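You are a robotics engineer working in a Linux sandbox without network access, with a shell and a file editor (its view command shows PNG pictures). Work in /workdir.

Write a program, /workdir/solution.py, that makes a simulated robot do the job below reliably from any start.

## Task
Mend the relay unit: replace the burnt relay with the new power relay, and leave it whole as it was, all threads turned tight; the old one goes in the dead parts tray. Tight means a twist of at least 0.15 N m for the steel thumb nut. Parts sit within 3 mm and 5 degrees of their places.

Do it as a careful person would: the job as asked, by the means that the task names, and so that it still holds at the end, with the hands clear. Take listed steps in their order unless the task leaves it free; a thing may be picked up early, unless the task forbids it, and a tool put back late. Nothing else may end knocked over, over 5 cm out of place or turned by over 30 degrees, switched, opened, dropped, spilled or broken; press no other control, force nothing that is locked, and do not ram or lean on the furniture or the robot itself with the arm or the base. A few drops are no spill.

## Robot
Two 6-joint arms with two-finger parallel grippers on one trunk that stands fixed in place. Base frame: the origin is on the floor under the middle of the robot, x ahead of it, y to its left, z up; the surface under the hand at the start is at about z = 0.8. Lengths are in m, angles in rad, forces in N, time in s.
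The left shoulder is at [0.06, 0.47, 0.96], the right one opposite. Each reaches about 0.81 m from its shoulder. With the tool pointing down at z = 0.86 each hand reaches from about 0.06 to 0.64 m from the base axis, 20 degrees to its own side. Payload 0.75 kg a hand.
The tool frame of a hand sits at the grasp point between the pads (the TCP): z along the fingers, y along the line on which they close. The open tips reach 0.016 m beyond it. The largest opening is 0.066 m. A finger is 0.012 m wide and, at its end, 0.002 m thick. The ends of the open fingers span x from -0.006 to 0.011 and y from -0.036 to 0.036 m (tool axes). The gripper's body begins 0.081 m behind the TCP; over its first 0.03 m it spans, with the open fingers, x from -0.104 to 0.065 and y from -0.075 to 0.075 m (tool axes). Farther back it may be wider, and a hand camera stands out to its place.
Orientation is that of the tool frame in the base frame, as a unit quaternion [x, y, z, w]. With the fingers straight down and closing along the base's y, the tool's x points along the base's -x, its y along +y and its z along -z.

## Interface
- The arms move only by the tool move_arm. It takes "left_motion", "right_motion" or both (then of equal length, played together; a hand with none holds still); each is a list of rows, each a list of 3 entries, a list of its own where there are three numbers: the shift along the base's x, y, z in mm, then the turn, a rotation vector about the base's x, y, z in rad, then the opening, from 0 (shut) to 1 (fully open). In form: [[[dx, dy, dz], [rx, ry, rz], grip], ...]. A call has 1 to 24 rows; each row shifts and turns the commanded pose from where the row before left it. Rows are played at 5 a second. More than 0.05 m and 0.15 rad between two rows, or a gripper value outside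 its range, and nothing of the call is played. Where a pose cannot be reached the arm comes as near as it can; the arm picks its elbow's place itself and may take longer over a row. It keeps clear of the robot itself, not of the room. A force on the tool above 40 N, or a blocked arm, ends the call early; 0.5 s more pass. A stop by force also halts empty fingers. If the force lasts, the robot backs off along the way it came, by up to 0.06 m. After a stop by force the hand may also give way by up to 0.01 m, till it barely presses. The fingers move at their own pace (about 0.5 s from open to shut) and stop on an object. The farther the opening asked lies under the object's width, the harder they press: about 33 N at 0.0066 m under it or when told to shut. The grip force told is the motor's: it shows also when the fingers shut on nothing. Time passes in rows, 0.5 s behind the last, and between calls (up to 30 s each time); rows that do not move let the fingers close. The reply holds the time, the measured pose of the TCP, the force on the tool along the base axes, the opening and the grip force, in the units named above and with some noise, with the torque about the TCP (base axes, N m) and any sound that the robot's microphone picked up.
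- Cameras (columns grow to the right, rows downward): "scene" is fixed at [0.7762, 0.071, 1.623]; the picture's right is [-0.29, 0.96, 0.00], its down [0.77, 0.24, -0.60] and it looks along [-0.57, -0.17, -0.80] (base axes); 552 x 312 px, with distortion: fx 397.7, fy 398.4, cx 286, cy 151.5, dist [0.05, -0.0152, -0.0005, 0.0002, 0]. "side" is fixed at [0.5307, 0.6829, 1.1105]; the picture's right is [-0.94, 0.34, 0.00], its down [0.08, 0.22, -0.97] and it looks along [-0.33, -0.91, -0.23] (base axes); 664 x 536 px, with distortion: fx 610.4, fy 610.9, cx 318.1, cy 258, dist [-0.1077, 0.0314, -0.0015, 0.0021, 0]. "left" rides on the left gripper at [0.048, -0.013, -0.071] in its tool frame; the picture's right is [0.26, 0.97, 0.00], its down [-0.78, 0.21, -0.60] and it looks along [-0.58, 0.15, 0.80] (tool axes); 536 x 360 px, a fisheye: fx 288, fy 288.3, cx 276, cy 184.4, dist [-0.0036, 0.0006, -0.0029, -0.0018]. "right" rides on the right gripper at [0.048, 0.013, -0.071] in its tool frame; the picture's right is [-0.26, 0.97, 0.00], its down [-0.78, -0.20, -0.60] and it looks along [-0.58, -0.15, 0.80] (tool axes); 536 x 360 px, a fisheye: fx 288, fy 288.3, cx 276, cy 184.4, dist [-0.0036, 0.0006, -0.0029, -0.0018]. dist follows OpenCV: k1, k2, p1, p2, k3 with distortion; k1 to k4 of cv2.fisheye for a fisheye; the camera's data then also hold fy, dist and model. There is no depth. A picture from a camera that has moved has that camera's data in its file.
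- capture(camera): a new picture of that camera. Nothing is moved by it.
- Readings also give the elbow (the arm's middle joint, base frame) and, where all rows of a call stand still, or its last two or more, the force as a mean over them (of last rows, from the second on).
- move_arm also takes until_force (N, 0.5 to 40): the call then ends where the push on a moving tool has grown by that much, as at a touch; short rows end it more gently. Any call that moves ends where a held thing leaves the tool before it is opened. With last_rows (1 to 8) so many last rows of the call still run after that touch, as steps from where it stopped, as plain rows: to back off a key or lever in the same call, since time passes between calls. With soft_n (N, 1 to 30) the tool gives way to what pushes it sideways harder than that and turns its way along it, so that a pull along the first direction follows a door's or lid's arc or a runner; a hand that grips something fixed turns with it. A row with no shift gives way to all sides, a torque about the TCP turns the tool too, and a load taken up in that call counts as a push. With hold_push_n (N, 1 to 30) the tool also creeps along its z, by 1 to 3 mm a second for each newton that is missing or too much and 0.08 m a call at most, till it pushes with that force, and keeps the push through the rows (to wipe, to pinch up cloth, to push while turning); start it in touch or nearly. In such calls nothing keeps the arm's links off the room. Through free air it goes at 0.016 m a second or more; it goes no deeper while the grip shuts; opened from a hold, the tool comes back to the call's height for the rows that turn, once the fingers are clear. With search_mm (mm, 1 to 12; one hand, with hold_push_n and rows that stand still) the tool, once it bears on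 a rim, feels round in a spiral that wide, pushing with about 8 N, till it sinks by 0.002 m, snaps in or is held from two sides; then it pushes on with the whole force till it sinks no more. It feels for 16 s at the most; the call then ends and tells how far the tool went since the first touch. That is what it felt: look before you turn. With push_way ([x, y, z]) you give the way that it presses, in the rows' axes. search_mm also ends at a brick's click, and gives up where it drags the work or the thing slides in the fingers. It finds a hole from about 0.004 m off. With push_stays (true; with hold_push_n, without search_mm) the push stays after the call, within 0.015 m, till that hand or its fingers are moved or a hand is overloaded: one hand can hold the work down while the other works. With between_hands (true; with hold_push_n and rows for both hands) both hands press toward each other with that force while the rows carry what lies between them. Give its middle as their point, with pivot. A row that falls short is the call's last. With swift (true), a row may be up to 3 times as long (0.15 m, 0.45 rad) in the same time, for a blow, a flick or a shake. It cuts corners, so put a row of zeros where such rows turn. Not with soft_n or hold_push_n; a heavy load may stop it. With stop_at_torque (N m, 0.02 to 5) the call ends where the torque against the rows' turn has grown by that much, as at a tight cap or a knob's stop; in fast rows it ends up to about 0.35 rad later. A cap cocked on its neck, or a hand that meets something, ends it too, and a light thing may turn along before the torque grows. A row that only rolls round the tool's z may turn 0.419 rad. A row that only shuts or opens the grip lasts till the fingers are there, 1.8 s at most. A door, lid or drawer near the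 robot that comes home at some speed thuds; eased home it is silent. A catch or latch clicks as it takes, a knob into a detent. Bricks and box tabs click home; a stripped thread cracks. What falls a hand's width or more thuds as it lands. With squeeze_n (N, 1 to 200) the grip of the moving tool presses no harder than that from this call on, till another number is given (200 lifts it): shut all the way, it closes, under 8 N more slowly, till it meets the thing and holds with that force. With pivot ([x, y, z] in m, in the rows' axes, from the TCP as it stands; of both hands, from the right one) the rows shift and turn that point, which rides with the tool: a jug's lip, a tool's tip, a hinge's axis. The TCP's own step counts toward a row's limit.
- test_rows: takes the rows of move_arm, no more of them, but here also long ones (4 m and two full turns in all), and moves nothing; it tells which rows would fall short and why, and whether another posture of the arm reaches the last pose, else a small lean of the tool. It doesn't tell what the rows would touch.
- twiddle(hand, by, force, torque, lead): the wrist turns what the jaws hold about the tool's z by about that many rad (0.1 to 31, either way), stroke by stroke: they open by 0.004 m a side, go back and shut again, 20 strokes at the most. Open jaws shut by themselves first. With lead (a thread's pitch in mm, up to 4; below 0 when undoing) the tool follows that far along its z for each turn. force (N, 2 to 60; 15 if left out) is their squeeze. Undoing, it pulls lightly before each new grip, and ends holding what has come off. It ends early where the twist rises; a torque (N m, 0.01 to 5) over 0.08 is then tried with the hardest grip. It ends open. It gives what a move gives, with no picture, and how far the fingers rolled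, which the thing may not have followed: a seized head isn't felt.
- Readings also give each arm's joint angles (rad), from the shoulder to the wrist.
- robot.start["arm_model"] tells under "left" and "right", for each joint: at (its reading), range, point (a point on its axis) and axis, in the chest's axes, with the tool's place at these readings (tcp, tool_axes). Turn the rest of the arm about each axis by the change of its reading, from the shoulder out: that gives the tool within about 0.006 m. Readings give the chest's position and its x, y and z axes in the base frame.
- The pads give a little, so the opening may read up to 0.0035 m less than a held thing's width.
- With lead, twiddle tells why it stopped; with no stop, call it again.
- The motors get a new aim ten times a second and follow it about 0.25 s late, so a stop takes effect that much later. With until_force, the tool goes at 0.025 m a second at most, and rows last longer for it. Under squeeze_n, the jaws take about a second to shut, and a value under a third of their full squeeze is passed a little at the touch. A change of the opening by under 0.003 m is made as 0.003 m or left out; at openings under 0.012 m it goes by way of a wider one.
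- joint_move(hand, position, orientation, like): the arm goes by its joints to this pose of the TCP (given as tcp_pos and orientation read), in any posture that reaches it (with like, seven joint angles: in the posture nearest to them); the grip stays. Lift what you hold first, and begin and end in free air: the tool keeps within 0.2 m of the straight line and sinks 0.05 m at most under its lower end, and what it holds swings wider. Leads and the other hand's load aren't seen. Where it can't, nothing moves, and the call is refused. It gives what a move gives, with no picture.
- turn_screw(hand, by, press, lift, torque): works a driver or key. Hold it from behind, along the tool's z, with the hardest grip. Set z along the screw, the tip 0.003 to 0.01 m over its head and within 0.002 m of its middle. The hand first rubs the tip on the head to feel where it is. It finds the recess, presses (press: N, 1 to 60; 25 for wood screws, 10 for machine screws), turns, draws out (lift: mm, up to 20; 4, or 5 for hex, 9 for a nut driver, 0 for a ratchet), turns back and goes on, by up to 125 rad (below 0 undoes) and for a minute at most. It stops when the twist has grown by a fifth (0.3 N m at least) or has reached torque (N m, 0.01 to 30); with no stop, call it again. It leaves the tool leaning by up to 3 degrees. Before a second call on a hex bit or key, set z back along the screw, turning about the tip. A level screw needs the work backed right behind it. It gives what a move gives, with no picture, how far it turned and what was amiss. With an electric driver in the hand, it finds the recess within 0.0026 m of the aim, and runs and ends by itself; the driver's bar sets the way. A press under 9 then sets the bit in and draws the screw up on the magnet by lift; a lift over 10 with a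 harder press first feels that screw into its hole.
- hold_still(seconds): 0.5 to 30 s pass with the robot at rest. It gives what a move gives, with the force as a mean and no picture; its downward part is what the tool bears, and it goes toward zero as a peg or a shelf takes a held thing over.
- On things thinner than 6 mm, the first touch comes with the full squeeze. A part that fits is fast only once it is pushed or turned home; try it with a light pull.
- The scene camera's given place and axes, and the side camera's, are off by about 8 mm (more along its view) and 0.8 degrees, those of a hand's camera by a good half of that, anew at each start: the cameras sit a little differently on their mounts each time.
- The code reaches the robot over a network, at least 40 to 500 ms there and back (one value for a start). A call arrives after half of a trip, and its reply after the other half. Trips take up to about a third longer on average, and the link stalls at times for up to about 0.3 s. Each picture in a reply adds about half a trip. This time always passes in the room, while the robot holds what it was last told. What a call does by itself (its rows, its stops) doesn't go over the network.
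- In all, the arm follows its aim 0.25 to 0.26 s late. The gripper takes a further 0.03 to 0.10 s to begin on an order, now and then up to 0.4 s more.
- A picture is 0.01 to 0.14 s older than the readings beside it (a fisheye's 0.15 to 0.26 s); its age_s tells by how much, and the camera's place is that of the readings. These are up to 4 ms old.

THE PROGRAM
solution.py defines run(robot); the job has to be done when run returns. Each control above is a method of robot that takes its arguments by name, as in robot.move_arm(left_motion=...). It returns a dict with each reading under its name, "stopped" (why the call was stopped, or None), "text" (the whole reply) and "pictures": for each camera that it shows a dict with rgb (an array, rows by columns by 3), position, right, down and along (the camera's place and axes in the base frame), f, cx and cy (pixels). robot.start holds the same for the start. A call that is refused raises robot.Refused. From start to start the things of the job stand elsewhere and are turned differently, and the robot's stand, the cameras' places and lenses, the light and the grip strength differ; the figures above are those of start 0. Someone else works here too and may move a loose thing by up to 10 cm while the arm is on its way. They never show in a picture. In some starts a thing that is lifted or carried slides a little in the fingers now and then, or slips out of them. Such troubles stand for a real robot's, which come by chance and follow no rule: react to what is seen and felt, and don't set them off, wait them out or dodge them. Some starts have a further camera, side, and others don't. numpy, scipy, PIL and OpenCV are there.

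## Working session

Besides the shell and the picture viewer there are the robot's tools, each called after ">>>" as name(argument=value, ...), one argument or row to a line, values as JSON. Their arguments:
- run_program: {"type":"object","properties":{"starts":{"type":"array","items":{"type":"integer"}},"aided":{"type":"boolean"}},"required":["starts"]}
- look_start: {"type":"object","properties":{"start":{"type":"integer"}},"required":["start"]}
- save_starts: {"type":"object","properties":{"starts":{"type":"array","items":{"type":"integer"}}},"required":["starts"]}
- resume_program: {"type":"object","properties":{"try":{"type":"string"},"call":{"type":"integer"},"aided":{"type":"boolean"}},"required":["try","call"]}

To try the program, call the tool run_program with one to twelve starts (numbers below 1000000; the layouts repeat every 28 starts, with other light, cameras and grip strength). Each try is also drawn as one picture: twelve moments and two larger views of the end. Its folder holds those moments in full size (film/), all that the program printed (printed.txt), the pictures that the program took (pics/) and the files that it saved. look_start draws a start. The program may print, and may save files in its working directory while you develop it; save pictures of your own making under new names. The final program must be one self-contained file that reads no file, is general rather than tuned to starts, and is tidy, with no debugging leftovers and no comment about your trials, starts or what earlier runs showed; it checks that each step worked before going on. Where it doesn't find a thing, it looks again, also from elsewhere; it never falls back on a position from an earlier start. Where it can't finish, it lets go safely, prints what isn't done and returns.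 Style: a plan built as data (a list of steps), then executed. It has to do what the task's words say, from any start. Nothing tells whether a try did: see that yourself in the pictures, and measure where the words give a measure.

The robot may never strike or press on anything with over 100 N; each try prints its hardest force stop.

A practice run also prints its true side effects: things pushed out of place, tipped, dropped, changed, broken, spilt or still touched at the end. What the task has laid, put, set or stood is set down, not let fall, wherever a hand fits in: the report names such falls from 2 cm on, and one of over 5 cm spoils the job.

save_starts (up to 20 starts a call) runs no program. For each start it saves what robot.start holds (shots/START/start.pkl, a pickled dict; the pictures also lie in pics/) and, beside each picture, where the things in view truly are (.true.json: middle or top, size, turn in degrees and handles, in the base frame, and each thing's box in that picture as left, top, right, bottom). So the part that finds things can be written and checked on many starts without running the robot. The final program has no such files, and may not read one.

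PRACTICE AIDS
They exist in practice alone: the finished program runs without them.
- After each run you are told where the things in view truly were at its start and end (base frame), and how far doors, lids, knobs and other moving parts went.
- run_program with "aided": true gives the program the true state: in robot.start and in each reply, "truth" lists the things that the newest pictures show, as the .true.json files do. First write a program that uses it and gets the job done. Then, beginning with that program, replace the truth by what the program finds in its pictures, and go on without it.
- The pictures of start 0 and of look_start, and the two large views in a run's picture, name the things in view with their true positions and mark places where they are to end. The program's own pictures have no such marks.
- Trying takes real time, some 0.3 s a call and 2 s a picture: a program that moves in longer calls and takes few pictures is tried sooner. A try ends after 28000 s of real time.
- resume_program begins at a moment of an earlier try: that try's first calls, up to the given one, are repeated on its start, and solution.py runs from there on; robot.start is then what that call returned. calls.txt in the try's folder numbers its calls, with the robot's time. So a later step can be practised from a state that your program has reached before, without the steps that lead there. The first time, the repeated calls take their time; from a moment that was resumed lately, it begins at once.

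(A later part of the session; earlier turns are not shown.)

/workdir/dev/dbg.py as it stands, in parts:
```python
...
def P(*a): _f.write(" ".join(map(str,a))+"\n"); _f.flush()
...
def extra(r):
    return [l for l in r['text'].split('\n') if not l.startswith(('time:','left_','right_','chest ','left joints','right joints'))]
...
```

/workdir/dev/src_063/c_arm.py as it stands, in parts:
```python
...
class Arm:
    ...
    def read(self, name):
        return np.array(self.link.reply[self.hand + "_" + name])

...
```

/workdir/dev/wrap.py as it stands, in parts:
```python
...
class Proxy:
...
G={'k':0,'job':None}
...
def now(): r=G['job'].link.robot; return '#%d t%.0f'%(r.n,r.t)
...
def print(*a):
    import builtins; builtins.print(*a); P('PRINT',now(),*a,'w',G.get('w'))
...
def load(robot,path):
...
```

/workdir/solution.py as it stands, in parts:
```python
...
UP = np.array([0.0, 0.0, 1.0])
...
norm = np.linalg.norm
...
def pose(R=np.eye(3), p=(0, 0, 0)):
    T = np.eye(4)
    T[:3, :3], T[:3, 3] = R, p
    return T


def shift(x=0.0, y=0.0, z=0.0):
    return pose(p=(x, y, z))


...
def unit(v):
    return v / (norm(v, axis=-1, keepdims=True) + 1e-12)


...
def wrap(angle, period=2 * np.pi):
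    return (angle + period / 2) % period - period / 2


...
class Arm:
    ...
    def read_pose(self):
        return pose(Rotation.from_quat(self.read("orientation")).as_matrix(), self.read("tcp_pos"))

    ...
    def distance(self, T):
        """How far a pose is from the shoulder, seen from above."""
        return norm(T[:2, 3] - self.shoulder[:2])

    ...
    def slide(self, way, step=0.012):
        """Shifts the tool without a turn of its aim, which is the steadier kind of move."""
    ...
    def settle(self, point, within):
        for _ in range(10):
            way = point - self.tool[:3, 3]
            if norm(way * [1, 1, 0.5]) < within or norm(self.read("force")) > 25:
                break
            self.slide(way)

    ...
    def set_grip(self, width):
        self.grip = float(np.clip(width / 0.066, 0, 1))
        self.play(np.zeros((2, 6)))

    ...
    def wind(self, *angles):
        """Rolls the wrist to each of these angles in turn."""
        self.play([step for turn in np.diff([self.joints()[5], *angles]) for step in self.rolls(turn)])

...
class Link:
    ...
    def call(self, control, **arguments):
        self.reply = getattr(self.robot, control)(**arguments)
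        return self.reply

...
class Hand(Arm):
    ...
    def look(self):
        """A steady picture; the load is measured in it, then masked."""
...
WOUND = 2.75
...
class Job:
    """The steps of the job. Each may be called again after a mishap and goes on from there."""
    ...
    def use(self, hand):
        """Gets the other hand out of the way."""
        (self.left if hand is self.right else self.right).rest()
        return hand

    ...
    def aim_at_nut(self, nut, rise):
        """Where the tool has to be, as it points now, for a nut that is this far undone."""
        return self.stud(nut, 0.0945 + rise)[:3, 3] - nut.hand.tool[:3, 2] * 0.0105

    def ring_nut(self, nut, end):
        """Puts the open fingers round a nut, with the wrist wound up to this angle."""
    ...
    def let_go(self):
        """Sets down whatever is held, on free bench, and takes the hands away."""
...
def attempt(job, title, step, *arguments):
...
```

```bash
cd /workdir && cmp solution.py dev/final_063.py && echo same && wc -l solution.py && cat mk.sh && echo ---- && cat dev/wrap.py && echo ---- && cat dev/x_twist.py && ls
```

```text
same
2141 solution.py
#!/bin/bash
cd /workdir; cat src/[a-y]_*.py dev/dbg.py "$@" > solution.py; python3 -m py_compile solution.py
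----

# ---- development wrapper
import traceback,time as _time
class Proxy:
    def __init__(s,robot,n=0): s.r=robot; s.start=robot.start; s.Refused=robot.Refused; s.n=n; s.truth={}; s.t=robot.start.get('time',0)
    def __getattr__(s,name):
        def f(**k):
            try: r=getattr(s.r,name)(**k)
            except s.Refused as e: P('   REFUSED',name,e); s.n+=1; raise
            s.n+=1; s.t=r.get('time',s.t)
            if name=='capture':
                s.seen=[t for t in r.get('truth',[]) if 'centre' in t]
            else:
                x=extra(r)
                x=[y[:130] for y in x if not y.startswith(('truth','stops so far'))]
                if x and x!=s.__dict__.get('last'): P('   !! #%d t%.0f'%(s.n,s.t),x)
                s.last=x
            return r
        return f
G={'k':0,'job':None}
def tru(name,near=None):
    T=[t for t in getattr(G['job'].link.robot,'seen',[]) if name in t['name']]
    if near is not None: T=sorted(T,key=lambda t:norm(np.array(t['centre'][:2])-near[:2]))[:1]
    return ' '.join('T[%s y%s t%s]'%(' '.join('%.0f'%(c*1000) for c in t['centre']),t['yaw'],t['tilt']) for t in T)
NAMES={'relay unit':'relay unit','dead parts tray':'tray','cover':'unit cover','thumb nut':'nut','new relay':'power relay','burnt relay':'burnt','relay holder':'holder'}
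def mm(v): return '['+' '.join('%.1f'%x for x in np.ravel(v)*1000)+']'
def patch(cls,name,after=None,before=None):
    old=getattr(cls,name)
    def new(self,*a,**k):
        c=before(self,*a,**k) if before else None
        r=old(self,*a,**k)
        if after: after(self,r,c,*a,**k)
        return r
    setattr(cls,name,new)
def now(): r=G['job'].link.robot; return '#%d t%.0f'%(r.n,r.t)
def _shot(s,r,c,*a,**k):
    G['k']+=1; r.k=G['k']; G['shot']=r
def _keep(r):
    d=dict(r.__dict__); d.pop('smooth'); d['hidden']=np.packbits(d['hidden']); keep('p%03d'%r.k,d=d)
patch(Arm,'shoot',_shot)
def _look(s,r,c):
    r.mount=s.mount; r.hold=s.hold if s.load else None; _keep(r)
    if s.load: P('   look p%03d'%r.k,s.load.name,'dhold',mm(gap(c,s.hold)),'hold',mm(s.hold[:3,3]),'fit %.2f/%d'%G.get('fit',(0,0)),tru(NAMES[s.load.name],s.tool[:3,3]))
patch(Hand,'look',_look,lambda s:s.hold)
_bf=best_fit
def best_fit(*a,**k):
    f=_bf(*a,**k); G['fit']=(f.score,f.count); G['last']=f; return f
def _refit(s,r,c,shot,guesses):
    P('   see p%03d'%shot.k,s.name,'OK' if r else 'FAIL','%.2f/%d'%G['fit'],'d',c is not None and mm(gap(c,G['last'].pose)),'at',mm(G['last'].pose[:3,3]),'%.1f'%np.degrees(heading(G['last'].pose)),tru(NAMES[s.name],G['last'].pose[:3,3]))
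    shot.fit=G['last'].pose; shot.guess=c; shot.shape=(s.shape.points,s.shape.ways,s.shape.solids); _keep(shot)
patch(Thing,'refit',_refit,lambda s,*a:s.pose)
def _creep(s,r,c,way,stride,force): P('   creep',s.hand[0],mm(way),r,'went',mm(s.tool[:3,3]-c),'F',s.read('force'),now())
patch(Arm,'creep',_creep,lambda s,*a:s.tool[:3,3])
def _go(s,r,c,goal,within=0.004,step=0):
    e=gap(s.tool,goal)
    if norm(e[:3])>within*1.6+0.0004 or norm(e[3:])>(0.02 if within<0.004 else 0.07): P('   go off',s.hand[0],within,mm(e),now())
patch(Arm,'go',_go)
patch(Arm,'find_axis',lambda s,r,c,end:P('   axis changed by',mm(s.axis-c),'sag',mm(s.axis-s.read_pose()[:3,2]),'tool z',mm(s.tool[:3,2])),lambda s,e:s.axis.copy())
patch(Hand,'grasp',lambda s,r,c,t:P('  grasp',s.hand,t.name,'w',s.width,'f',s.read('grip_force'),'hold',mm(s.hold[:3,3]),'moved',mm(s.tool[:3,3]-c),now()),lambda s,t:s.tool[:3,3])
patch(Arm,'set_grip',lambda s,r,c,w:w==0 and G.__setitem__('w',s.width))
patch(Hand,'release',lambda s,r,c,*a:P('  release',s.hand,c.name,mm(c.pose[:3,3]),'z',mm(c.pose[:3,2]),now()),lambda s,*a:s.load)
patch(Job,'stroke',lambda s,r,c,nut,angle,*a,**k:P('   stroke %.1f %.2f'%(nut.rise*1000,angle),r,'to %.2f'%(nut.hand.joints()[5]+angle/2),'err',mm(nut.hand.tool[:3,3]-s.aim_at_nut(nut,nut.rise)),now()),lambda s,nut,*a,**k:nut.hand.joints()[5])
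patch(Job,'misfit',lambda s,r,c,h,t,p,*a:P('  proud p%03d'%G['k'],t.name,mm(r),'%.2f/%d'%G['fit'],tru(NAMES[t.name],p()[:3,3])))
patch(Job,'find_relay',lambda s,r,c,h,t:P('  relay p%03d'%G['k'],t.name,t.fitted,mm(apply(t.pose,[0,0,0.0225])),'axis',t.pose[:3,2],'head %.0f'%np.degrees(heading(t.pose)),'merit %.2f'%G['merit'],tru(NAMES[t.name],t.pose[:3,3]),now()))
_ft=fit_tumbled
def fit_tumbled(shots,shape,turns,ground,*a):
    r=_ft(shots,shape,turns,ground,*a)
    if len(turns)==528: return r
    nut=len(turns)==len(NUT_TURNS); name='thumb nut' if nut else 'cover'
    P('   sight p%03d'%G['k'],name,'%.2f/%d'%(r.score,r.count),'contrast %.2f'%steel_contrast(shots,apply(r.pose,shape.points)),mm(apply(r.pose,[0,0,0.0075 if nut else 0.064])),'tilt %.0f'%np.degrees(np.arccos(r.pose[2,2])),'head %.0f'%np.degrees(heading(r.pose)),tru(NAMES[name],r.pose[:3,3]),now())
    shot=G['shot']; shot.fit=r.pose; shot.shape=(shape.points,shape.ways,shape.solids); shot.ground=ground; _keep(shot); return r
def _lf(s,r,c,h,t,*a):
    r.truths=getattr(s.link.robot,'seen',[]); r.unit=s.unit.pose; r.last=t.pose; _keep(r)
patch(Job,'look_for',_lf)
patch(Job,'best_grip',lambda s,r,c,h,t:P('  best grip z',r[:3,2],'y',r[:3,1],'crowd %.0f'%(1000*s.crowding(t,r)),'roll %.1f'%h.roll_at(r)))
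patch(Job,'free_place',lambda s,r,c,h,t,*a:P('  place',t.name,h.hand,mm(r[:2])))
patch(Job,'tip_up',None,lambda s,*a:P('  tip up'))
patch(Arm,'feel_in',lambda s,r,c,f:P('   feel_in went',mm(s.tool[:3,3]-c),now()),lambda s,f:s.tool[:3,3])
patch(Job,'survey',lambda s,r,c,h,a:P('  cal',h.hand,np.degrees(h.offsets),mm(r[:3,3]),'%.1f'%np.degrees(heading(r)),tru('relay unit'),now()))
patch(Job,'find_burnt',lambda s,r,c:P('  socket',s.socket,tru('burnt')))
patch(Job,'line_up',lambda s,r,c,h,p,*a:P('  lined',mm(gap(h.carried,p())),now()))
patch(Job,'seat',lambda s,r,c,h,p,*a:P('  seated',mm(gap(p,h.carried)),now()))
PLAN=[(e[0],getattr(Job,e[1].__name__ if e[1].__name__!='new' else 0),*e[2:]) for e in PLAN]
def _m(f):
    def g(*a):
        r=f(*a); G['merit']=r[1]; P('   match',[v.k for v in a[0]],'%.2f'%r[1]); return r
    return g
match_new,match_burnt=_m(match_new),_m(match_burnt)
def print(*a):
    import builtins; builtins.print(*a); P('PRINT',now(),*a,'w',G.get('w'))
def dump(job,name):
    r,job.link.robot,rep,job.link.reply=job.link.robot,None,job.link.reply,None
    def st(o): return {k:v for k,v in o.__dict__.items() if k not in('link',)}
    things=[job.unit,job.tray,job.cover,*job.nuts,job.relay,job.burnt,job.holder]
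    d=dict(n=r.n,k=G['k'],hands=[{**st(h),'load':things.index(h.load) if h.load else None} for h in job.hands],
           things=[{k:(v.hand if k=='hand' and v else v) for k,v in st(t).items() if k in('pose','fitted','stud','hand','spot','lost','rise')} for t in things],
           bench=st(job.bench),rest={k:v for k,v in st(job).items() if isinstance(v,(np.ndarray,int,float,type(None)))},start={k:r.start[k] for k in r.start if k!='pictures'},cams={c:{k:v for k,v in p.items() if k!='rgb'} for c,p in r.start['pictures'].items()})
    job.link.robot,job.link.reply=r,rep; keep(name,**d)
def load(robot,path):
    d=pickle.load(open(path,'rb')); p=Proxy(robot,d['n']); G['k']=d['k']; reply=robot.start; p.start={**d['start'],'pictures':d['cams']}
    job=Job(p); job.link.reply=reply; things=[job.unit,job.tray,job.cover,*job.nuts,job.relay,job.burnt,job.holder]
    for h,s in zip(job.hands,d['hands']): h.__dict__.update({**s,'load':None if s['load'] is None else things[s['load']]})
    for t,s in zip(things,d['things']):
        t.__dict__.update(s)
        if s.get('hand'): t.hand=job.hands[HANDS.index(s['hand'])]
    job.bench.__dict__.update(d['bench']); job.__dict__.update(d['rest']); job.mark(job.cover,job.cover.fitted)
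    if 'spare' in d['rest']: job.cover.spot=pose(spin(-np.pi/2),job.spare-UP*0.024); job.unit.fitted=job.tray.fitted=False; job.old=1
    return job
RESUME=None; STOP=99; DROPS={}; SEED=0
_play=Arm.play
def _dropping(s,steps,**o):
    if s.load and G.get('drop') is not None and not o and not (s.load.fitted and s.load.name!='cover'):
        for i,st in enumerate(steps):
            G['drop']-=norm(st[:3])
            if G['drop']<0:
                G['drop']=None; w=s.width
                if i: _play(s,steps[:i])
                s.grip=(w+0.008)/0.066; _play(s,list(steps[i:i+1])+[np.zeros(6)]*3); s.grip=0.0
                P('INJECTED DROP',s.load.name,mm(s.carried[:3,3]),now()); return _play(s,np.zeros((4,6)))
    return _play(s,steps,**o)
Arm.play=_dropping
def run(robot):
    first=RESUME[1] if RESUME else 0
    job=G['job']=load(robot,'/workdir/runs/%s/c%02d.pkl'%RESUME) if RESUME else Job(Proxy(robot))
    first+=getattr(job,'old',0); G['rng']=np.random.default_rng(int(abs(robot.start['right_tcp_pos'][0])*1e4)+SEED)
    try:
        for index,entry in enumerate(PLAN[:STOP]):
            if index<first: continue
            G['drop']=G['rng'].uniform(*DROPS[index]) if index in DROPS else None
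            dump(job,'c%02d'%index); P('STEP',index,entry[0],now())
            if not attempt(job,*entry):
                job.let_go(); print('Not done:',entry[0]); return
        dump(job,'c%02d'%min(STOP,len(PLAN))); print('Done',now())
    except Exception as e: P(traceback.format_exc()); print('CRASH',repr(e)[:100])
patch(Arm,'press',lambda s,r,c,*f:P('   press',f,'went',mm(gap(c[0],s.tool)),'F',s.read('force'),'calls',G['job'].link.robot.n-c[1],now()),lambda s,*f:(s.tool,G['job'].link.robot.n))
patch(Arm,'set_grip',lambda s,r,c,w:c[1] and w>0.01 and norm(gap(c[0],s.tool)[:3])>0.0025 and P('   sprang',mm(gap(c[0],s.tool))),lambda s,w:(s.tool,s.grip==0))
def nut_yaw(job,nut):
    S=getattr(job.link.robot,'seen',[]); p=job.stud(nut,0.09)[:3,3]
    n=[t for t in S if 'nut' in t['name'] and norm(np.array(t['centre'][:2])-p[:2])<0.03]; u=[t for t in S if t['name'] in('relay unit','unit cover')]
    return '%.0f'%-wrap(n[0]['yaw']-u[0]['yaw'],360) if n and u else '?'
patch(Job,'stroke',lambda s,r,c,nut,*a,**k:P('   from yaw',nut_yaw(s,nut)))
patch(Job,'misfit',lambda s,r,c,h,t,*a:isinstance(t,Nut) and P('   from yaw',nut_yaw(s,t)))
_cal=calibrate
def calibrate(arm,mount,s,anchor):
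    r=_cal(arm,mount,s,anchor); P('   sightings',arm.hand,len(s),r[1]); return r
----
def yaw(self,nut):
    nut.hand.look(); S=self.link.robot.seen; p=self.stud(nut,0.09)[:3,3]
    n=sorted([t for t in S if 'nut' in t['name']],key=lambda t:norm(np.array(t['centre'][:2])-p[:2]))[0]; u=[t for t in S if t['name'] in('relay unit','unit cover')][0]
    return -wrap(n['yaw']-u['yaw'],360)
def twist_test(self):
    for nut in self.nuts:
        stud=self.unit.pose@shift(*nut.stud); nut.hand=min(self.hands,key=lambda hand:hand.distance(stud)); hand=self.use(nut.hand)
        self.ring_nut(nut,WOUND); out=['found %.0f'%yaw(self,nut)]
        self.stroke(nut,-0.9); out.append('undone %.0f'%yaw(self,nut))
        for th in (0.08,0.12,0.15,0.165):
            for _ in range(4):
                r=self.stroke(nut,0.5,0.05,stop_at_torque=th); out.append('%s%.0f'%('*%.3f:'%th if r else '',yaw(self,nut)))
                if r: break
        for _ in range(3):
            self.stroke(nut,0.45,0.05); out.append('f%.0f'%yaw(self,nut))
        for th in (0.15,0.2):
            hand.wind(0); hand.settle(self.aim_at_nut(nut,0),0.001)
            r=self.link.call('twiddle',hand=hand.hand,by=0.4,torque=th,force=40); hand.axis=hand.read_pose()[:3,2]; hand.set_grip(0.037)
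            out.append('tw%.2f %s %.0f'%(th,[x[:70] for x in extra(r) if x.startswith('stopped')],yaw(self,nut)))
        P('TW',hand.hand,*out); hand.slide(UP*0.03)
PLAN=[PLAN[0],('twist',twist_test)]
__pycache__
dev
grid.py
lay.py
lay2.py
mk.sh
mont.py
mont2.py
pics
runs
shots
solution.py
src
start0
v
```

```bash
cd /workdir && ls runs | tail -15 && tail -5 runs/064_start246/calls.txt && grep -n "def ring_nut" -A32 solution.py && grep -n "def stroke" -A28 solution.py && grep -n "def tighten" -A45 solution.py && grep -n "^PLAN" -A32 solution.py && cat dev/dbg.py
```

```text
063_start233
063_start234
063_start235
064_start236
064_start237
064_start238
064_start239
064_start240
064_start241
064_start242
064_start243
064_start244
064_start245
064_start246
064_start251
1321 1836.1 s move_arm
1322 1837.3 s move_arm
1323 1838.5 s hold_still
1324 1838.6 s capture
1325 1843.9 s move_arm
1802:    def ring_nut(self, nut, end):
1803-        """Puts the open fingers round a nut, with the wrist wound up to this angle."""
1804-        hand = nut.hand
1805-        hand.grip = 0.56
1806-        self.approach(hand, self.unit, lambda: self.stud(nut, 0.085) @ self.nut_grip(nut), (0.045, 0.028))
1807-        grip = self.stud(nut, 0.085) @ self.nut_grip(nut)
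1808-        hand.go(shift(z=0.024) @ grip, 0.002)
1809-        hand.find_axis(end)
1810-        hand.go(turned(hand.tool, swing_to(hand.tool[:3, 2], grip[:3, 2])), 0.002)
1811-        hand.settle(self.aim_at_nut(nut, 0.022), 0.001)
1812-        if not hand.creep(self.aim_at_nut(nut, nut.rise) - hand.tool[:3, 3], 0.007, 7):
1813-            raise Trouble("something is in the way of the fingers at the nut")
1814-
1815-    def stroke(self, nut, angle, pace=0.4, **options):
1816-        """Winds back, takes the nut, turns it and lets go; tells whether a rising twist ended the turn."""
1817-        hand = nut.hand
1818-        hand.wind(-angle / 2 - 0.1 * np.sign(angle), -angle / 2)
1819-        self.unit.refit(hand.look(), [self.unit.pose])
1820-        hand.settle(self.aim_at_nut(nut, nut.rise), 0.001)
1821-        hand.pinch(nut)
1822-        before, axis = hand.joints()[5], hand.axis
1823-        reply = hand.play(hand.rolls(angle, -angle * LEAD, pace), **options)
1824-        nut.rise = np.clip(nut.rise - (hand.joints()[5] - before) * LEAD, 0, THREAD)
1825-        self.mark(nut, True)
1826-        hand.set_grip(0.037)
1827-        if reply["stopped"]:
1828-            hand.play([np.r_[0, 0, 0, swing_to(hand.axis, axis)], np.zeros(6)])
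1829-        return bool(reply["stopped"])
1830-
1831-    def lift_off(self, nut):
1832-        """Tries a light pull on a nut; tells whether it has come off its stud."""
1833-        hand = nut.hand
1834-        hand.wind(0)
1815:    def stroke(self, nut, angle, pace=0.4, **options):
1816-        """Winds back, takes the nut, turns it and lets go; tells whether a rising twist ended the turn."""
1817-        hand = nut.hand
1818-        hand.wind(-angle / 2 - 0.1 * np.sign(angle), -angle / 2)
1819-        self.unit.refit(hand.look(), [self.unit.pose])
1820-        hand.settle(self.aim_at_nut(nut, nut.rise), 0.001)
1821-        hand.pinch(nut)
1822-        before, axis = hand.joints()[5], hand.axis
1823-        reply = hand.play(hand.rolls(angle, -angle * LEAD, pace), **options)
1824-        nut.rise = np.clip(nut.rise - (hand.joints()[5] - before) * LEAD, 0, THREAD)
1825-        self.mark(nut, True)
1826-        hand.set_grip(0.037)
1827-        if reply["stopped"]:
1828-            hand.play([np.r_[0, 0, 0, swing_to(hand.axis, axis)], np.zeros(6)])
1829-        return bool(reply["stopped"])
1830-
1831-    def lift_off(self, nut):
1832-        """Tries a light pull on a nut; tells whether it has come off its stud."""
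1833-        hand = nut.hand
1834-        hand.wind(0)
1835-        hand.settle(self.aim_at_nut(nut, nut.rise), 0.0007)
1836-        nut.pose = self.stud(nut, 0.085 + nut.rise)
1837-        hand.grasp(nut)
1838-        if hand.creep(UP * 0.013, 0.002, 8):
1839-            return True
1840-        hand.load = None
1841-        hand.set_grip(0.037)
1842-        return False
1843-
1887:    def tighten_nut(self, index):
1888-        """Turns a nut down till it is tight; one that has given trouble is put on afresh, unless it is down."""
1889-        nut = self.nuts[index]
1890-        hand = self.use(nut.hand)
1891-        if nut.lost and not hand.load:
1892-            self.find_nut(nut)
1893-            if nut.rise > 0.002 or not nut.fitted:
1894-                self.put_nut_on(index)
1895-        elif not nut.fitted:
1896-            self.put_nut_on(index)
1897-        nut.lost = True
1898-        self.ring_nut(nut, -WOUND)
1899-        self.screw_down(nut)
1900-        hand.slide(UP * 0.03)
1901-        if self.misfit(hand, nut, lambda: self.stud(nut, 0.085), 0.0003)[2] > 0.002:
1902-            raise Trouble("the nut is not down on the cover")
1903-        nut.lost = False
1904-
1905-    # ---- the cover
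1906-
1907-    def cover_grip(self):
1908-        """The tool's pose in the cover's frame: on the handle, leaned to reach high over the unit."""
1909-        high = self.unit.pose @ shift(z=0.092)
1910-        T = high @ pose(ALONG, UP * 0.1035)
1911-        return inv(high) @ self.right.leaned(T, apply(T, [0.009, 0, 0.016]), T[:3, 1])
1912-
1913-    def pick_cover(self):
1914-        """Takes the loose cover from the bench, or from the unit if it has fallen back there."""
1915-        hand, grip = self.right, self.cover_grip()
1916-        if self.cover.lost:
1917-            self.find_cover()
1918-        self.pick(hand, self.cover, lambda: hand.within_roll(self.cover.pose @ grip))
1919-        if norm(gap(hand.carried, self.unit.pose)[:2]) < 0.17:
1920-            hand.lift(BENCH + 0.087 - hand.carried[2, 3])
1921-
1922-    def take_cover_off(self):
1923-        hand = self.use(self.right)
1924-        if self.cover.fitted:
1925-            hand.grip = 0.5
1926-            self.approach(hand, self.unit, lambda: self.unit.pose @ self.cover_grip())
1927-            hand.close_in(self.unit.pose @ self.cover_grip())
1928-            self.cover.pose = self.unit.pose
1929-            hand.grasp(self.cover)
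1930-            self.mark(self.cover, False)
1931-            hand.lift(0.087)
1932-        elif not hand.load:
2101:PLAN = [
2102-    ("find the unit and calibrate the hands", Job.calibrate),
2103-    ("map the bench", Job.map_bench),
2104-    ("stand the new relay up", Job.stand_relay),
2105-    ("choose places for the parts", Job.choose_spots),
2106-    ("take off the left nut", Job.take_nut_off, 0),
2107-    ("take off the right nut", Job.take_nut_off, 1),
2108-    ("take off the cover", Job.take_cover_off),
2109-    ("find the burnt relay", Job.find_burnt),
2110-    ("pull out the burnt relay", Job.pull_burnt),
2111-    ("lay the burnt relay in the tray", Job.bin_burnt),
2112-    ("plug in the new relay", Job.plug_relay),
2113-    ("put the cover on", Job.put_cover_on),
2114-    ("put the right nut on", Job.put_nut_on, 1),
2115-    ("tighten the right nut", Job.tighten_nut, 1),
2116-    ("put the left nut on", Job.put_nut_on, 0),
2117-    ("tighten the left nut", Job.tighten_nut, 0),
2118-    ("take the hands away", Job.stand_clear),
2119-]
2120-TRIES = 6
2121-
2122-
2123-def attempt(job, title, step, *arguments):
2124-    for _ in range(TRIES):
2125-        try:
2126-            job.loosen()
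2127-            step(job, *arguments)
2128-            return True
2129-        except (Trouble, job.link.robot.Refused) as trouble:
2130-            print(f"Could not {title}: {trouble}.")
2131-    return False
2132-
2133-

# ---- development helpers
import pickle,os
np.set_printoptions(precision=2, suppress=True, linewidth=200)
_f=open('log.txt','a')
def P(*a): _f.write(" ".join(map(str,a))+"\n"); _f.flush()
def draw(pic,shape,T,sc=2,gam=0.7,im=None,col=(0,255,255)):
    if im is None: im=cv2.resize((255*(pic.rgb/255.)**gam).astype(np.uint8),None,fx=sc,fy=sc,interpolation=cv2.INTER_CUBIC)
    if shape is not None:
        for u in outline(pic,shape,T)[1]: cv2.circle(im,tuple(np.round(((u+0.5)*sc-0.5)*16).astype(int).tolist()),14,col,-1,cv2.LINE_AA,4)
    return im
def save(name,im): cv2.imwrite(name+'.png',np.ascontiguousarray(im[...,::-1]))
def things(r,name): return [t for t in r['truth'] if t['name']==name and 'centre' in t]
def show(A,tag=''):
    r=A.link.reply; h=A.hand
    P(tag,'t',r['time'],'p',A.tool[:3,3]*1000,'F',r[h+'_force'],'T',r[h+'_wrist_torque'],'w',r[h+'_gripper_width'],r[h+'_grip_force'],'roll',r[h+'_joint angles'][6],r['stopped'],extra(r))
def extra(r):
    return [l for l in r['text'].split('\n') if not l.startswith(('time:','left_','right_','chest ','left joints','right joints'))]
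def keep(name,**k): pickle.dump(k,open(name+'.pkl','wb'))
def armstate(A): return {k:v for k,v in A.__dict__.items() if k!='link'}
def restore(L,d):
    A=Arm.__new__(Arm); A.__dict__.update(d); A.link=L; return A
```

```bash
cd /workdir && grep -n "def screw_down" -A26 solution.py && grep -n "def calibrate(self" -A40 solution.py && grep -n "^class Job" -A40 solution.py && sed -n 2133,2141p solution.py
```

```text
1872:    def screw_down(self, nut):
1873-        """Long strokes would roll the fingers off a tight nut, so the last ones are short and slow."""
1874-        met, stiff = 0, False
1875-        for _ in range(32):
1876-            if nut.rise > 0.0002 and not stiff:
1877-                stiff = self.stroke(nut, min(2 * WOUND, nut.rise / LEAD - 0.6), stop_at_torque=0.1)
1878-            else:
1879-                stiff = self.stroke(nut, 0.5, 0.05, stop_at_torque=TIGHT)
1880-                met += stiff
1881-            if met == 3:
1882-                self.stroke(nut, 0.45, 0.05)
1883-                self.stroke(nut, 0.45, 0.05)
1884-                return
1885-        raise Trouble("the nut does not get tight")
1886-
1887-    def tighten_nut(self, index):
1888-        """Turns a nut down till it is tight; one that has given trouble is put on afresh, unless it is down."""
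1889-        nut = self.nuts[index]
1890-        hand = self.use(nut.hand)
1891-        if nut.lost and not hand.load:
1892-            self.find_nut(nut)
1893-            if nut.rise > 0.002 or not nut.fitted:
1894-                self.put_nut_on(index)
1895-        elif not nut.fitted:
1896-            self.put_nut_on(index)
1897-        nut.lost = True
1898-        self.ring_nut(nut, -WOUND)
1749:    def calibrate(self):
1750-        """Both hands learn their true places from the unit, which the fixed camera watches meanwhile."""
1751-        before = self.spot_unit()
1752-        by_right = self.survey(self.use(self.right), before)
1753-        by_left = self.survey(self.use(self.left), by_right)
1754-        if norm(gap(before, self.spot_unit()) * [1, 1, 0, 0, 0, 0.1]) > 0.007:
1755-            raise Trouble("the unit has been moved")
1756-        self.left.bias, self.unit.pose = by_right @ inv(by_left), by_right
1757-
1758-    def map_bench(self):
1759-        """Finds the bare bench, the tray, the new relay and its holder."""
1760-        self.bench = Bench()
1761-        for hand in self.hands:
1762-            hand.grip = 1.0
1763-            for side in (0.7, 0.5, 0.27):
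1764-                hand.travel(pose(DOWN, [0.3, side * np.sign(hand.shoulder[1]), 1.07]), 0.02)
1765-                self.bench.add(hand.look())
1766-            hand.rest()
1767-        self.tray.pose = shift(0.03, 0.22) @ self.unit.pose
1768-        self.find_flat(self.left, self.tray, 0.22)
1769-        self.find_relay(self.right, self.relay)
1770-        self.find_holder()
1771-
1772-    def stand_relay(self):
1773-        self.set_upright(self.use(self.right), self.relay)
1774-
1775-    def choose_spots(self):
1776-        """Finds places where the cover and the nuts can wait, and gives each nut to the nearer hand."""
1777-        point = self.free_place(self.right, self.cover, COVER_ROOM, self.right.shoulder + [0.34, -0.35, 0])
1778-        self.cover.spot = pose(spin(-np.pi / 2), point - UP * 0.024)
1779-        for index, nut in enumerate(self.nuts):
1780-            stud = self.unit.pose @ shift(*nut.stud)
1781-            nut.hand = min(self.hands, key=lambda hand: hand.distance(stud))
1782-            wish = stud[:3, 3] + [0.1, 0, 0]
1783-            point = self.free_place(nut.hand, nut, [(0, 0.05)], wish, [self.cover] + self.nuts[:index])
1784-            nut.spot = pose(spin(nut.hand.bearing(point)), point)
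1785-
1786-    # ---- the nuts
1787-
1788-    def stud(self, nut, height):
1789-        """The pose of a nut whose foot is this high on its stud."""
1334:class Job:
1335-    """The steps of the job. Each may be called again after a mishap and goes on from there."""
1336-
1337-    def __init__(self, robot):
1338-        self.link = Link(robot)
1339-        self.right, self.left = self.hands = [Hand(self.link, hand) for hand in HANDS]
1340-        self.bench = Bench()
1341-        self.unit = Thing("relay unit", cover_shape((0, 0)), 0.085, 0.15)
1342-        self.tray = Thing("dead parts tray", tray_shape(), 0.024, 0.1)
1343-        self.holder = Thing("relay holder", holder_shape(), 0.008, 0.06)
1344-        self.cover, self.nuts = Cover(), [Nut(stud) for stud in STUDS]
1345-        self.relay, self.burnt = Relay(burnt=False), Relay(burnt=True)
1346-        self.socket, self.regrips, self.failed_grips = None, 0, []
1347-        self.chance = np.random.default_rng(0)
1348-
1349-    # ---- keeping track
1350-
1351-    def mark(self, part, fitted):
1352-        """Notes that a part has left or joined the unit, which changes the unit's looks."""
1353-        part.fitted = fitted
1354-        if self.cover.fitted:
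1355-            self.unit.shape = cover_shape([nut.rise if nut.fitted else None for nut in self.nuts])
1356-            self.unit.level = 0.085
1357-        else:
1358-            odd = "burnt" if self.burnt.fitted else "good" if self.relay.fitted else "empty"
1359-            self.unit.shape = open_shape([odd if i == self.socket else "good" for i in range(3)])
1360-            self.unit.level = 0.029
1361-
1362-    def others(self, part):
1363-        """The things that stand about, other than this one."""
1364-        things = [self.unit, self.tray, self.holder, self.cover, *self.nuts, self.relay, self.burnt]
1365-        return [thing for thing in things if thing is not part and thing.pose is not None and not thing.fitted]
1366-
1367-    def free_place(self, hand, part, discs, wish, promised=()):
1368-        """A point on the bench with room for a part, clear also of the spots promised to other parts."""
1369-        taken = [(thing.pose[:3, 3], thing.berth) for thing in self.others(part)]
1370-        taken += [(other.spot[:3, 3], other.berth + 0.03) for other in promised]
1371-        return self.bench.place_for(discs, hand.shoulder, wish, taken)
1372-
1373-    def ground(self, points):
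1374-        """These points, dropped onto the unit or the bench."""

def run(robot):
    job = Job(robot)
    for index, entry in enumerate(PLAN):
        if not attempt(job, *entry):
            job.let_go()
            print("Not done:", "; ".join(entry[0] for entry in PLAN[index:]))
            return
    print("The relay unit is mended.")
```

```bash
cd /workdir && ls -d runs/05[1-5]* && for d in runs/052* runs/054*; do echo $d; ls $d | head -8; head -3 $d/calls.txt; grep -h "^TW" $d/log.txt | cut -c1-420; done 2>/dev/null | head -50; grep -n "arm_model\|robot.start\|\.start\b" solution.py | head
```

```text
runs/051_start112
runs/051_start113
runs/051_start114
runs/051_start115
runs/051_start116
runs/051_start117
runs/051_start118
runs/051_start119
runs/051_start120
runs/051_start121
runs/051_start122
runs/051_start123
runs/052_start1
runs/052_start123
runs/052_start27
runs/052_start3
runs/053_start124
runs/053_start125
runs/053_start126
runs/053_start127
runs/053_start128
runs/053_start129
runs/053_start130
runs/053_start131
runs/053_start132
runs/053_start133
runs/053_start134
runs/053_start135
runs/054_start133
runs/054_start19
runs/054_start21
runs/054_start22
runs/055_start136
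runs/055_start137
runs/055_start138
runs/055_start140
runs/055_start141
runs/055_start142
runs/055_start143
runs/055_start144
runs/055_start145
runs/055_start146
runs/055_start147
runs/055_start149
runs/052_start1
c00.pkl
c01.pkl
c02.pkl
calls.txt
film
film.png
log.txt
p013.pkl
1 3.2 s move_arm
2 7.4 s move_arm
3 7.5 s capture
TW right found -0 undone -51 -23 5 *0.080:9 *0.120:13 *0.150:15 *0.165:17 f21 f21 f22 tw0.15 ['stopped: the force on the tool changed by as much as was asked; the co'] 22 tw0.20 [] 21
TW right found -0 undone -52 -23 5 *0.080:19 *0.120:19 *0.150:20 *0.165:20 f27 f27 f28 tw0.15 ['stopped: the twist at the wrist rose to the torque asked for'] 28 tw0.20 ['stopped: the grip shut on nothing'] 29
runs/052_start123
c00.pkl
c01.pkl
c02.pkl
calls.txt
film
film.png
log.txt
p013.pkl
1 3.8 s move_arm
2 7.6 s move_arm
3 7.6 s capture
TW left found -0 undone -51 -22 6 *0.080:10 17 *0.120:21 *0.150:22 *0.165:22 f24 f26 f27 tw0.15 [] 27 tw0.20 [] 28
TW right found -0 undone -51 -23 6 *0.080:20 *0.120:21 *0.150:22 *0.165:24 f28 f28 f29 tw0.15 ['stopped: the twist at the wrist rose to the torque asked for'] 30 tw0.20 ['stopped: the twist at the wrist rose to the torque asked for'] 30
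runs/052_start27
c00.pkl
c01.pkl
c02.pkl
calls.txt
film
film.png
log.txt
p013.pkl
1 4.0 s move_arm
2 7.8 s move_arm
3 8.0 s capture
TW left found -0 undone -51 -23 4 *0.080:18 *0.120:16 *0.150:17 *0.165:19 f24 f25 f26 tw0.15 ['stopped: the twist at the wrist rose to the torque asked for'] 26 tw0.20 ['stopped: the twist at the wrist rose to the torque asked for'] 26
TW right found -0 undone -51 -22 6 *0.080:11 *0.120:21 *0.150:24 *0.165:25 f26 f27 f27 tw0.15 ['stopped: the twist at the wrist rose to the torque asked for'] 28 tw0.20 [] 28
runs/052_start3
c00.pkl
c01.pkl
c02.pkl
calls.txt
film
film.png
log.txt
765:        model = start["arm_model"][hand]
1037:        self.robot, self.reply = robot, robot.start
1717:            if camera in self.link.robot.start["pictures"]:
```

>>> save_starts(
  starts=[246],
)

```text
shots/246: start.pkl, pics/000_scene.true.json, pics/000_right.true.json, pics/000_left.true.json, pics/000_side.true.json
```

```bash
cd /workdir && sed -n 1700,1748p solution.py && sed -n 1032,1075p solution.py && sed -n 760,775p solution.py && cat runs/064_start246/printed.txt
```

```text
                self.lay_out(hand, part, yard)
        raise Trouble(f"the {part.name} does not stay upright")

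    def fetch(self, hand, part):
        """Takes a relay or nut from above, unless it turns out to sit in its place on the unit."""
        if part.lost or not hand.load:
            self.set_upright(hand, part)
            if not part.fitted:
                self.pick(hand, part, lambda: self.top_grip(hand, part))

    # ---- getting to know the bench

    def overviews(self):
        """Pictures of the whole bench: from the fixed cameras, then from the hands held high."""
        for hand in self.hands:
            hand.rest()
        for camera in ("scene", "side"):
            if camera in self.link.robot.start["pictures"]:
                yield self.link.overview(camera)
        for hand in self.hands:
            for side in (0.2, 0.45):
                hand.travel(pose(DOWN, [0.28, side * np.sign(hand.shoulder[1]), 1.1]), 0.02)
                yield hand.look()
            hand.rest()

    def spot_unit(self):
        for picture in self.overviews():
            fit = spot_cover(picture, self.unit.shape)
            if fit and fit.score > 0.65:
                return pose(spin(heading(fit.pose)), [*fit.pose[:2, 3], BENCH])
        raise Trouble("the relay unit is not to be seen")

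    def survey(self, hand, anchor):
        """Looks at the unit from several sides and calibrates the hand on it; glare may ask for more views."""
        hand.grip, shots, top = 0.6, [], apply(anchor, [0, 0, 0.085])
        for turn in (0, -0.6, 0.6):
            for back, height, roll, lean in SURVEY:
                R = spin(hand.bearing(top) + turn + roll)
                view = pose(R @ rot([0, lean, 0]) @ DOWN, anchor[:3, 3] + R @ [-back, 0, height])
                view = hand.leaned(view, top, spare=0.008)
                view[2, 3] = max(view[2, 3], 0.958)
                hand.go(hand.leaned(view, spare=0.008), 0.03, 0.04)
                self.link.call("hold_still", seconds=0.5)
                shots.append(hand.shoot(masked=False))
            place = learn_arm(hand, shots, self.unit.shape, anchor)
            if place is not None:
                return place
        raise Trouble(f"the {hand.hand} camera does not show its fingers and the unit clearly")


class Link:
    """The line to the robot; it keeps the newest readings."""

    def __init__(self, robot):
        self.robot, self.reply = robot, robot.start

    def call(self, control, **arguments):
        self.reply = getattr(self.robot, control)(**arguments)
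        return self.reply

    def overview(self, camera):
        """A picture of a fixed camera, balanced on the robot's grey plinth."""
        picture = Picture(self.robot.capture(camera=camera)["pictures"][camera])
        plinth = picture.pixels(np.mgrid[0.02:0.18:9j, -0.35:0.35:30j, 0.83:0.83:1j].reshape(3, -1).T)
        picture.balance(picture.colours(plinth[picture.inside(plinth)]))
        return picture


# ---------------------------------------------------------------- calibration

def calibrate(arm, mount, sightings, anchor):
    """Fits the joint offsets and the camera's turn to sightings of the standing unit.

    A sighting is (joint readings, the unit's pose in the camera's frame).
    Returns the unit's pose and how far off each sighting is, in standard errors.
    """
    tips, top = shift(0.004, 0, 0.008), shift(z=0.07)
    spread = [0.01, 0.006, 0.006, 0.05, 0.03, 0.05] + [0.0003] * 3 + [0.005] * 3 + [0.03, 0.03, 0.03]

    def unpack(x):
        return (x[:6], tips @ moved(np.eye(4), x[6:12]) @ inv(tips) @ mount,
                anchor @ pose(spin(x[14]), [x[12], x[13], 0]))

    def misses(x):
        offsets, new_mount, place = unpack(x)
        rows = [gap(place @ top, arm.chain(q + offsets)[0] @ new_mount @ seen @ top)
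                / ([0.0007] * 3 + [0.004] * 3) for q, seen in sightings]
        return np.r_[np.ravel(rows), x / spread]

    x = np.r_[arm.offsets, np.zeros(9)]
    result = least_squares(misses, x, loss="soft_l1", x_scale=0.01, max_nfev=25)
    arm.offsets, arm.mount, place = unpack(result.x)
    return place, np.abs(result.fun[:-15]).reshape(-1, 6).max(1)
    SLACK = np.array([4.0, 0.0, 8.0, 3.6, 3.2, 4.0]) * 1e-3

    def __init__(self, link, hand):
        self.link, self.hand = link, hand
        start = link.reply
        model = start["arm_model"][hand]
        chest = np.array(start["chest position"])
        self.home = pose(rot(rotvec(np.array(model["tool_axes"]).T)), model["tcp"] + chest)
        self.points = np.array(model["point"])[self.JOINTS] + chest
        axes = unit(np.array(model["axis"])[self.JOINTS])
        self.signs = np.r_[np.ones(5), np.sign(axes[5] @ self.home[:3, 2])]
        self.axes = axes * self.signs[:, None]
        self.zero = np.array(model["at"])[self.JOINTS] * self.signs
        self.shoulder = self.points[1]
        self.offsets, self.bias = np.zeros(6), np.eye(4)
        self.lag = np.zeros(6)
Could not take off the right nut: the thumb nut slipped out of the right hand.
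Could not take off the cover: the cover slipped out of the right hand.
Could not put the left nut on: the thumb nut slipped out of the left hand.
The relay unit is mended.
```

```bash
cd /workdir && sed -n 776,790p solution.py && cat > dev/x_end.py <<'EOF'
def yaw(self,nut):
    nut.hand.look(); S=self.link.robot.seen; p=self.stud(nut,0.09)[:3,3]
    n=sorted([t for t in S if 'nut' in t['name']],key=lambda t:norm(np.array(t['centre'][:2])-p[:2]))[0]; u=[t for t in S if t['name'] in('relay unit','unit cover')][0]
    return -wrap(n['yaw']-u['yaw'],360)
def twist_test(self):
    for nut in self.nuts:
        stud=self.unit.pose@shift(*nut.stud); nut.hand=min(self.hands,key=lambda hand:hand.distance(stud)); hand=self.use(nut.hand)
        self.ring_nut(nut,-WOUND); out=['found %.1f'%yaw(self,nut)]
        for th in (0.15,0.15,0.2):
            hand.wind(0); hand.settle(self.aim_at_nut(nut,0),0.001)
            r=self.link.call('twiddle',hand=hand.hand,by=0.4,torque=th,force=40); hand.axis=hand.read_pose()[:3,2]; hand.set_grip(0.037)
            out.append('| tw%.2f %s %.1f'%(th,[x[:70] for x in extra(r) if x.startswith('stopped')],yaw(self,nut)))
        P('TW',hand.hand,*out); hand.slide(UP*0.03)
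PLAN=[PLAN[0],('twist',twist_test),PLAN[-1]]
def run(robot):
    first=pickle.load(open('/workdir/shots/246/start.pkl','rb'))
    p=Proxy(robot); p.start={**first,**robot.start,'pictures':first['pictures']}
    job=G['job']=Job(p)
    try:
        for entry in PLAN:
            P('STEP',entry[0],now())
            if not attempt(job,*entry):
                job.let_go(); print('Not done:',entry[0]); return
        print('Done',now())
    except Exception as e: P(traceback.format_exc()); print('CRASH',repr(e)[:100])
EOF
./mk.sh dev/wrap.py dev/x_end.py; python3 -c "
import pickle; d=pickle.load(open('/workdir/shots/246/start.pkl','rb')); print(list(d))"
```

```text
        self.grip = 1.0
        self.axis = -UP
        self.read_mount = inv(self.read_pose()) @ camera_pose(start["pictures"][hand])
        self.mount = self.read_mount.copy()

    def read(self, name):
        return np.array(self.link.reply[self.hand + "_" + name])

    def read_pose(self):
        return pose(Rotation.from_quat(self.read("orientation")).as_matrix(), self.read("tcp_pos"))

    @property
    def width(self):
        return float(self.read("gripper_width"))

['stopped', 'text', 'time', 'left_tcp_pos', 'left_orientation', 'left_force', 'left_wrist_torque', 'left_gripper_width', 'left_grip_force', 'left_joint angles', 'left_elbow', 'right_tcp_pos', 'right_orientation', 'right_force', 'right_wrist_torque', 'right_gripper_width', 'right_grip_force', 'right_joint angles', 'right_elbow', 'chest position', 'chest axes', 'pictures', 'arm_model']
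```

```bash
cd /workdir && python3 - <<'EOF'
s=open('dev/x_end.py').read()
s=s.replace("p=Proxy(robot); p.start={**first,**robot.start,'pictures':first['pictures']}\n    job=G['job']=Job(p)","p=Proxy(robot); p.start=first\n    job=G['job']=Job(p); job.link.reply=robot.start")
open('dev/x_end.py','w').write(s)
EOF
tail -11 dev/x_end.py; ./mk.sh dev/wrap.py dev/x_end.py
```

```text
def run(robot):
    first=pickle.load(open('/workdir/shots/246/start.pkl','rb'))
    p=Proxy(robot); p.start=first
    job=G['job']=Job(p); job.link.reply=robot.start
    try:
        for entry in PLAN:
            P('STEP',entry[0],now())
            if not attempt(job,*entry):
                job.let_go(); print('Not done:',entry[0]); return
        print('Done',now())
    except Exception as e: P(traceback.format_exc()); print('CRASH',repr(e)[:100])
```

>>> resume_program(
  try="064_start246",
  call=1325,
  aided=true,
)

```text
start 246: the program ran to its end; ended at 2101 s after 143 calls; force stops 0; side effects: none; picture: runs/066_start246/film.png
truly, at the start (base frame, m): relay unit middle [0.447, -0.069, 0.849], turned -76.0 degrees; unit cover middle [0.447, -0.069, 0.864], turned -76.0 degrees; power relay middle [0.485, -0.31, 0.822], turned 98.0 degrees; steel thumb nut middle [0.442, 0.002, 0.892], turned -76.0 degrees; steel thumb nut middle [0.475, -0.134, 0.892], turned -76.0 degrees; dead parts tray top [0.46, 0.137, 0.804], turned -79.0 degrees; dead parts tray middle [0.46, 0.137, 0.812], turned -79.0 degrees; relay holder middle [0.504, -0.344, 0.814], turned -123.0 degrees; tin signal modulator middle [0.678, -0.193, 0.813], turned -98.0 degrees; 20-pin memory chip marked 006 middle [0.654, -0.1, 0.805], turned -102.0 degrees; red wire middle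 [0.681, -0.217, 0.803]; 20-pin memory chip marked 005 middle [0.664, -0.101, 0.805], turned -112.0 degrees; orange wire middle [0.689, -0.216, 0.805]; blue wire middle [0.69, -0.231, 0.804]; edge connector adapter middle [0.65, -0.049, 0.804], turned -95.0 degrees; 16-pin memory chip middle [0.678, -0.104, 0.805], turned -98.0 degrees
truly, at the end (base frame, m): relay unit middle [0.438, -0.077, 0.849], turned -80.0 degrees; unit cover middle [0.437, -0.077, 0.864], turned -80.0 degrees; power relay middle [0.41, -0.082, 0.855], turned -80.0 degrees; steel thumb nut middle [0.437, -0.006, 0.892], turned 143.0 degrees; steel thumb nut middle [0.462, -0.144, 0.892], turned -64.0 degrees; burnt relay middle [0.459, 0.139, 0.816], turned -130.0 degrees; dead parts tray top [0.46, 0.137, 0.804], turned -79.0 degrees; relay holder middle [0.504, -0.344, 0.814], turned -123.0 degrees; cell contact slider middle [0.65, -0.459, 0.839], slid to 0.0 (shut 0.0, open 0.007); cell tester load key middle [0.668, -0.509, 0.828], slid to -0.0 (shut 0.0, open 0.002); aa battery middle [0.66, -0.577, 0.807], turned 0.0 degrees; aa battery middle [0.66, -0.605, 0.807], turned 0.0 degrees; aa battery middle [0.66, -0.633, 0.807], turned 0.0 degrees; cell tester middle [0.68, -0.485, 0.821], turned -90.0 degrees
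truly, parts that move: cell contact slider slides from 0 (shut) to 7 (open) mm: 0 at the start, 0 to 0 on the way, 0 at the end; cell tester load key slides from 0 (shut) to 2 (open) mm: -0 at the start, -0 to -0 on the way, -0 at the end; chip tester power switch slides from 0 (shut) to 12 (open) mm: 0 at the start, 0 to 0 on the way, 0 at the end; test socket lid turns from 0 (shut) to 105 (open) degrees: -0 at the start, -0 to -0 on the way, -0 at the end
Done #143 t2101
```

```bash
cd /workdir && cp dev/final_063.py solution.py && cmp solution.py dev/final_063.py && echo restored && grep -E "^TW|STEP|PRINT|!!" runs/066_start246/log.txt | cut -c1-500
```

```text
restored
STEP find the unit and calibrate the hands #0 t1844
STEP twist #46 t1926
   !! #57 t1941 ['right hand out of reach, approached as far as the arm can: row 6 (row 6: the arm is stretched; short by 0.002 m and 0.192 rad)']
   !! #72 t1968 ['fingers rolled: 0.07', 'strokes: 2', 'stopped: the twist at the wrist rose to the torque asked for']
   !! #81 t1989 ['fingers rolled: 0.07', 'strokes: 2', 'stopped: the twist at the wrist rose to the torque asked for']
   !! #93 t2013 ['fingers rolled: 0.401', 'strokes: 2']
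TW right found 127.0 | tw0.15 ['stopped: the twist at the wrist rose to the torque asked for'] 127.0 | tw0.15 ['stopped: the twist at the wrist rose to the torque asked for'] 127.0 | tw0.20 [] 137.0
   !! #123 t2056 ['fingers rolled: 0.0', 'strokes: 2', 'stopped: the twist at the wrist rose to the torque asked for']
   !! #129 t2072 ['fingers rolled: 0.0', 'strokes: 2', 'stopped: the twist at the wrist rose to the torque asked for']
   !! #137 t2091 ['fingers rolled: 0.0', 'strokes: 2', 'stopped: the twist at the wrist rose to the torque asked for']
TW right found -21.0 | tw0.15 ['stopped: the twist at the wrist rose to the torque asked for'] -16.0 | tw0.15 ['stopped: the twist at the wrist rose to the torque asked for'] -16.0 | tw0.20 ['stopped: the twist at the wrist rose to the torque asked for'] -16.0
STEP take the hands away #141 t2096
PRINT #143 t2101 Done #143 t2101 w None
```

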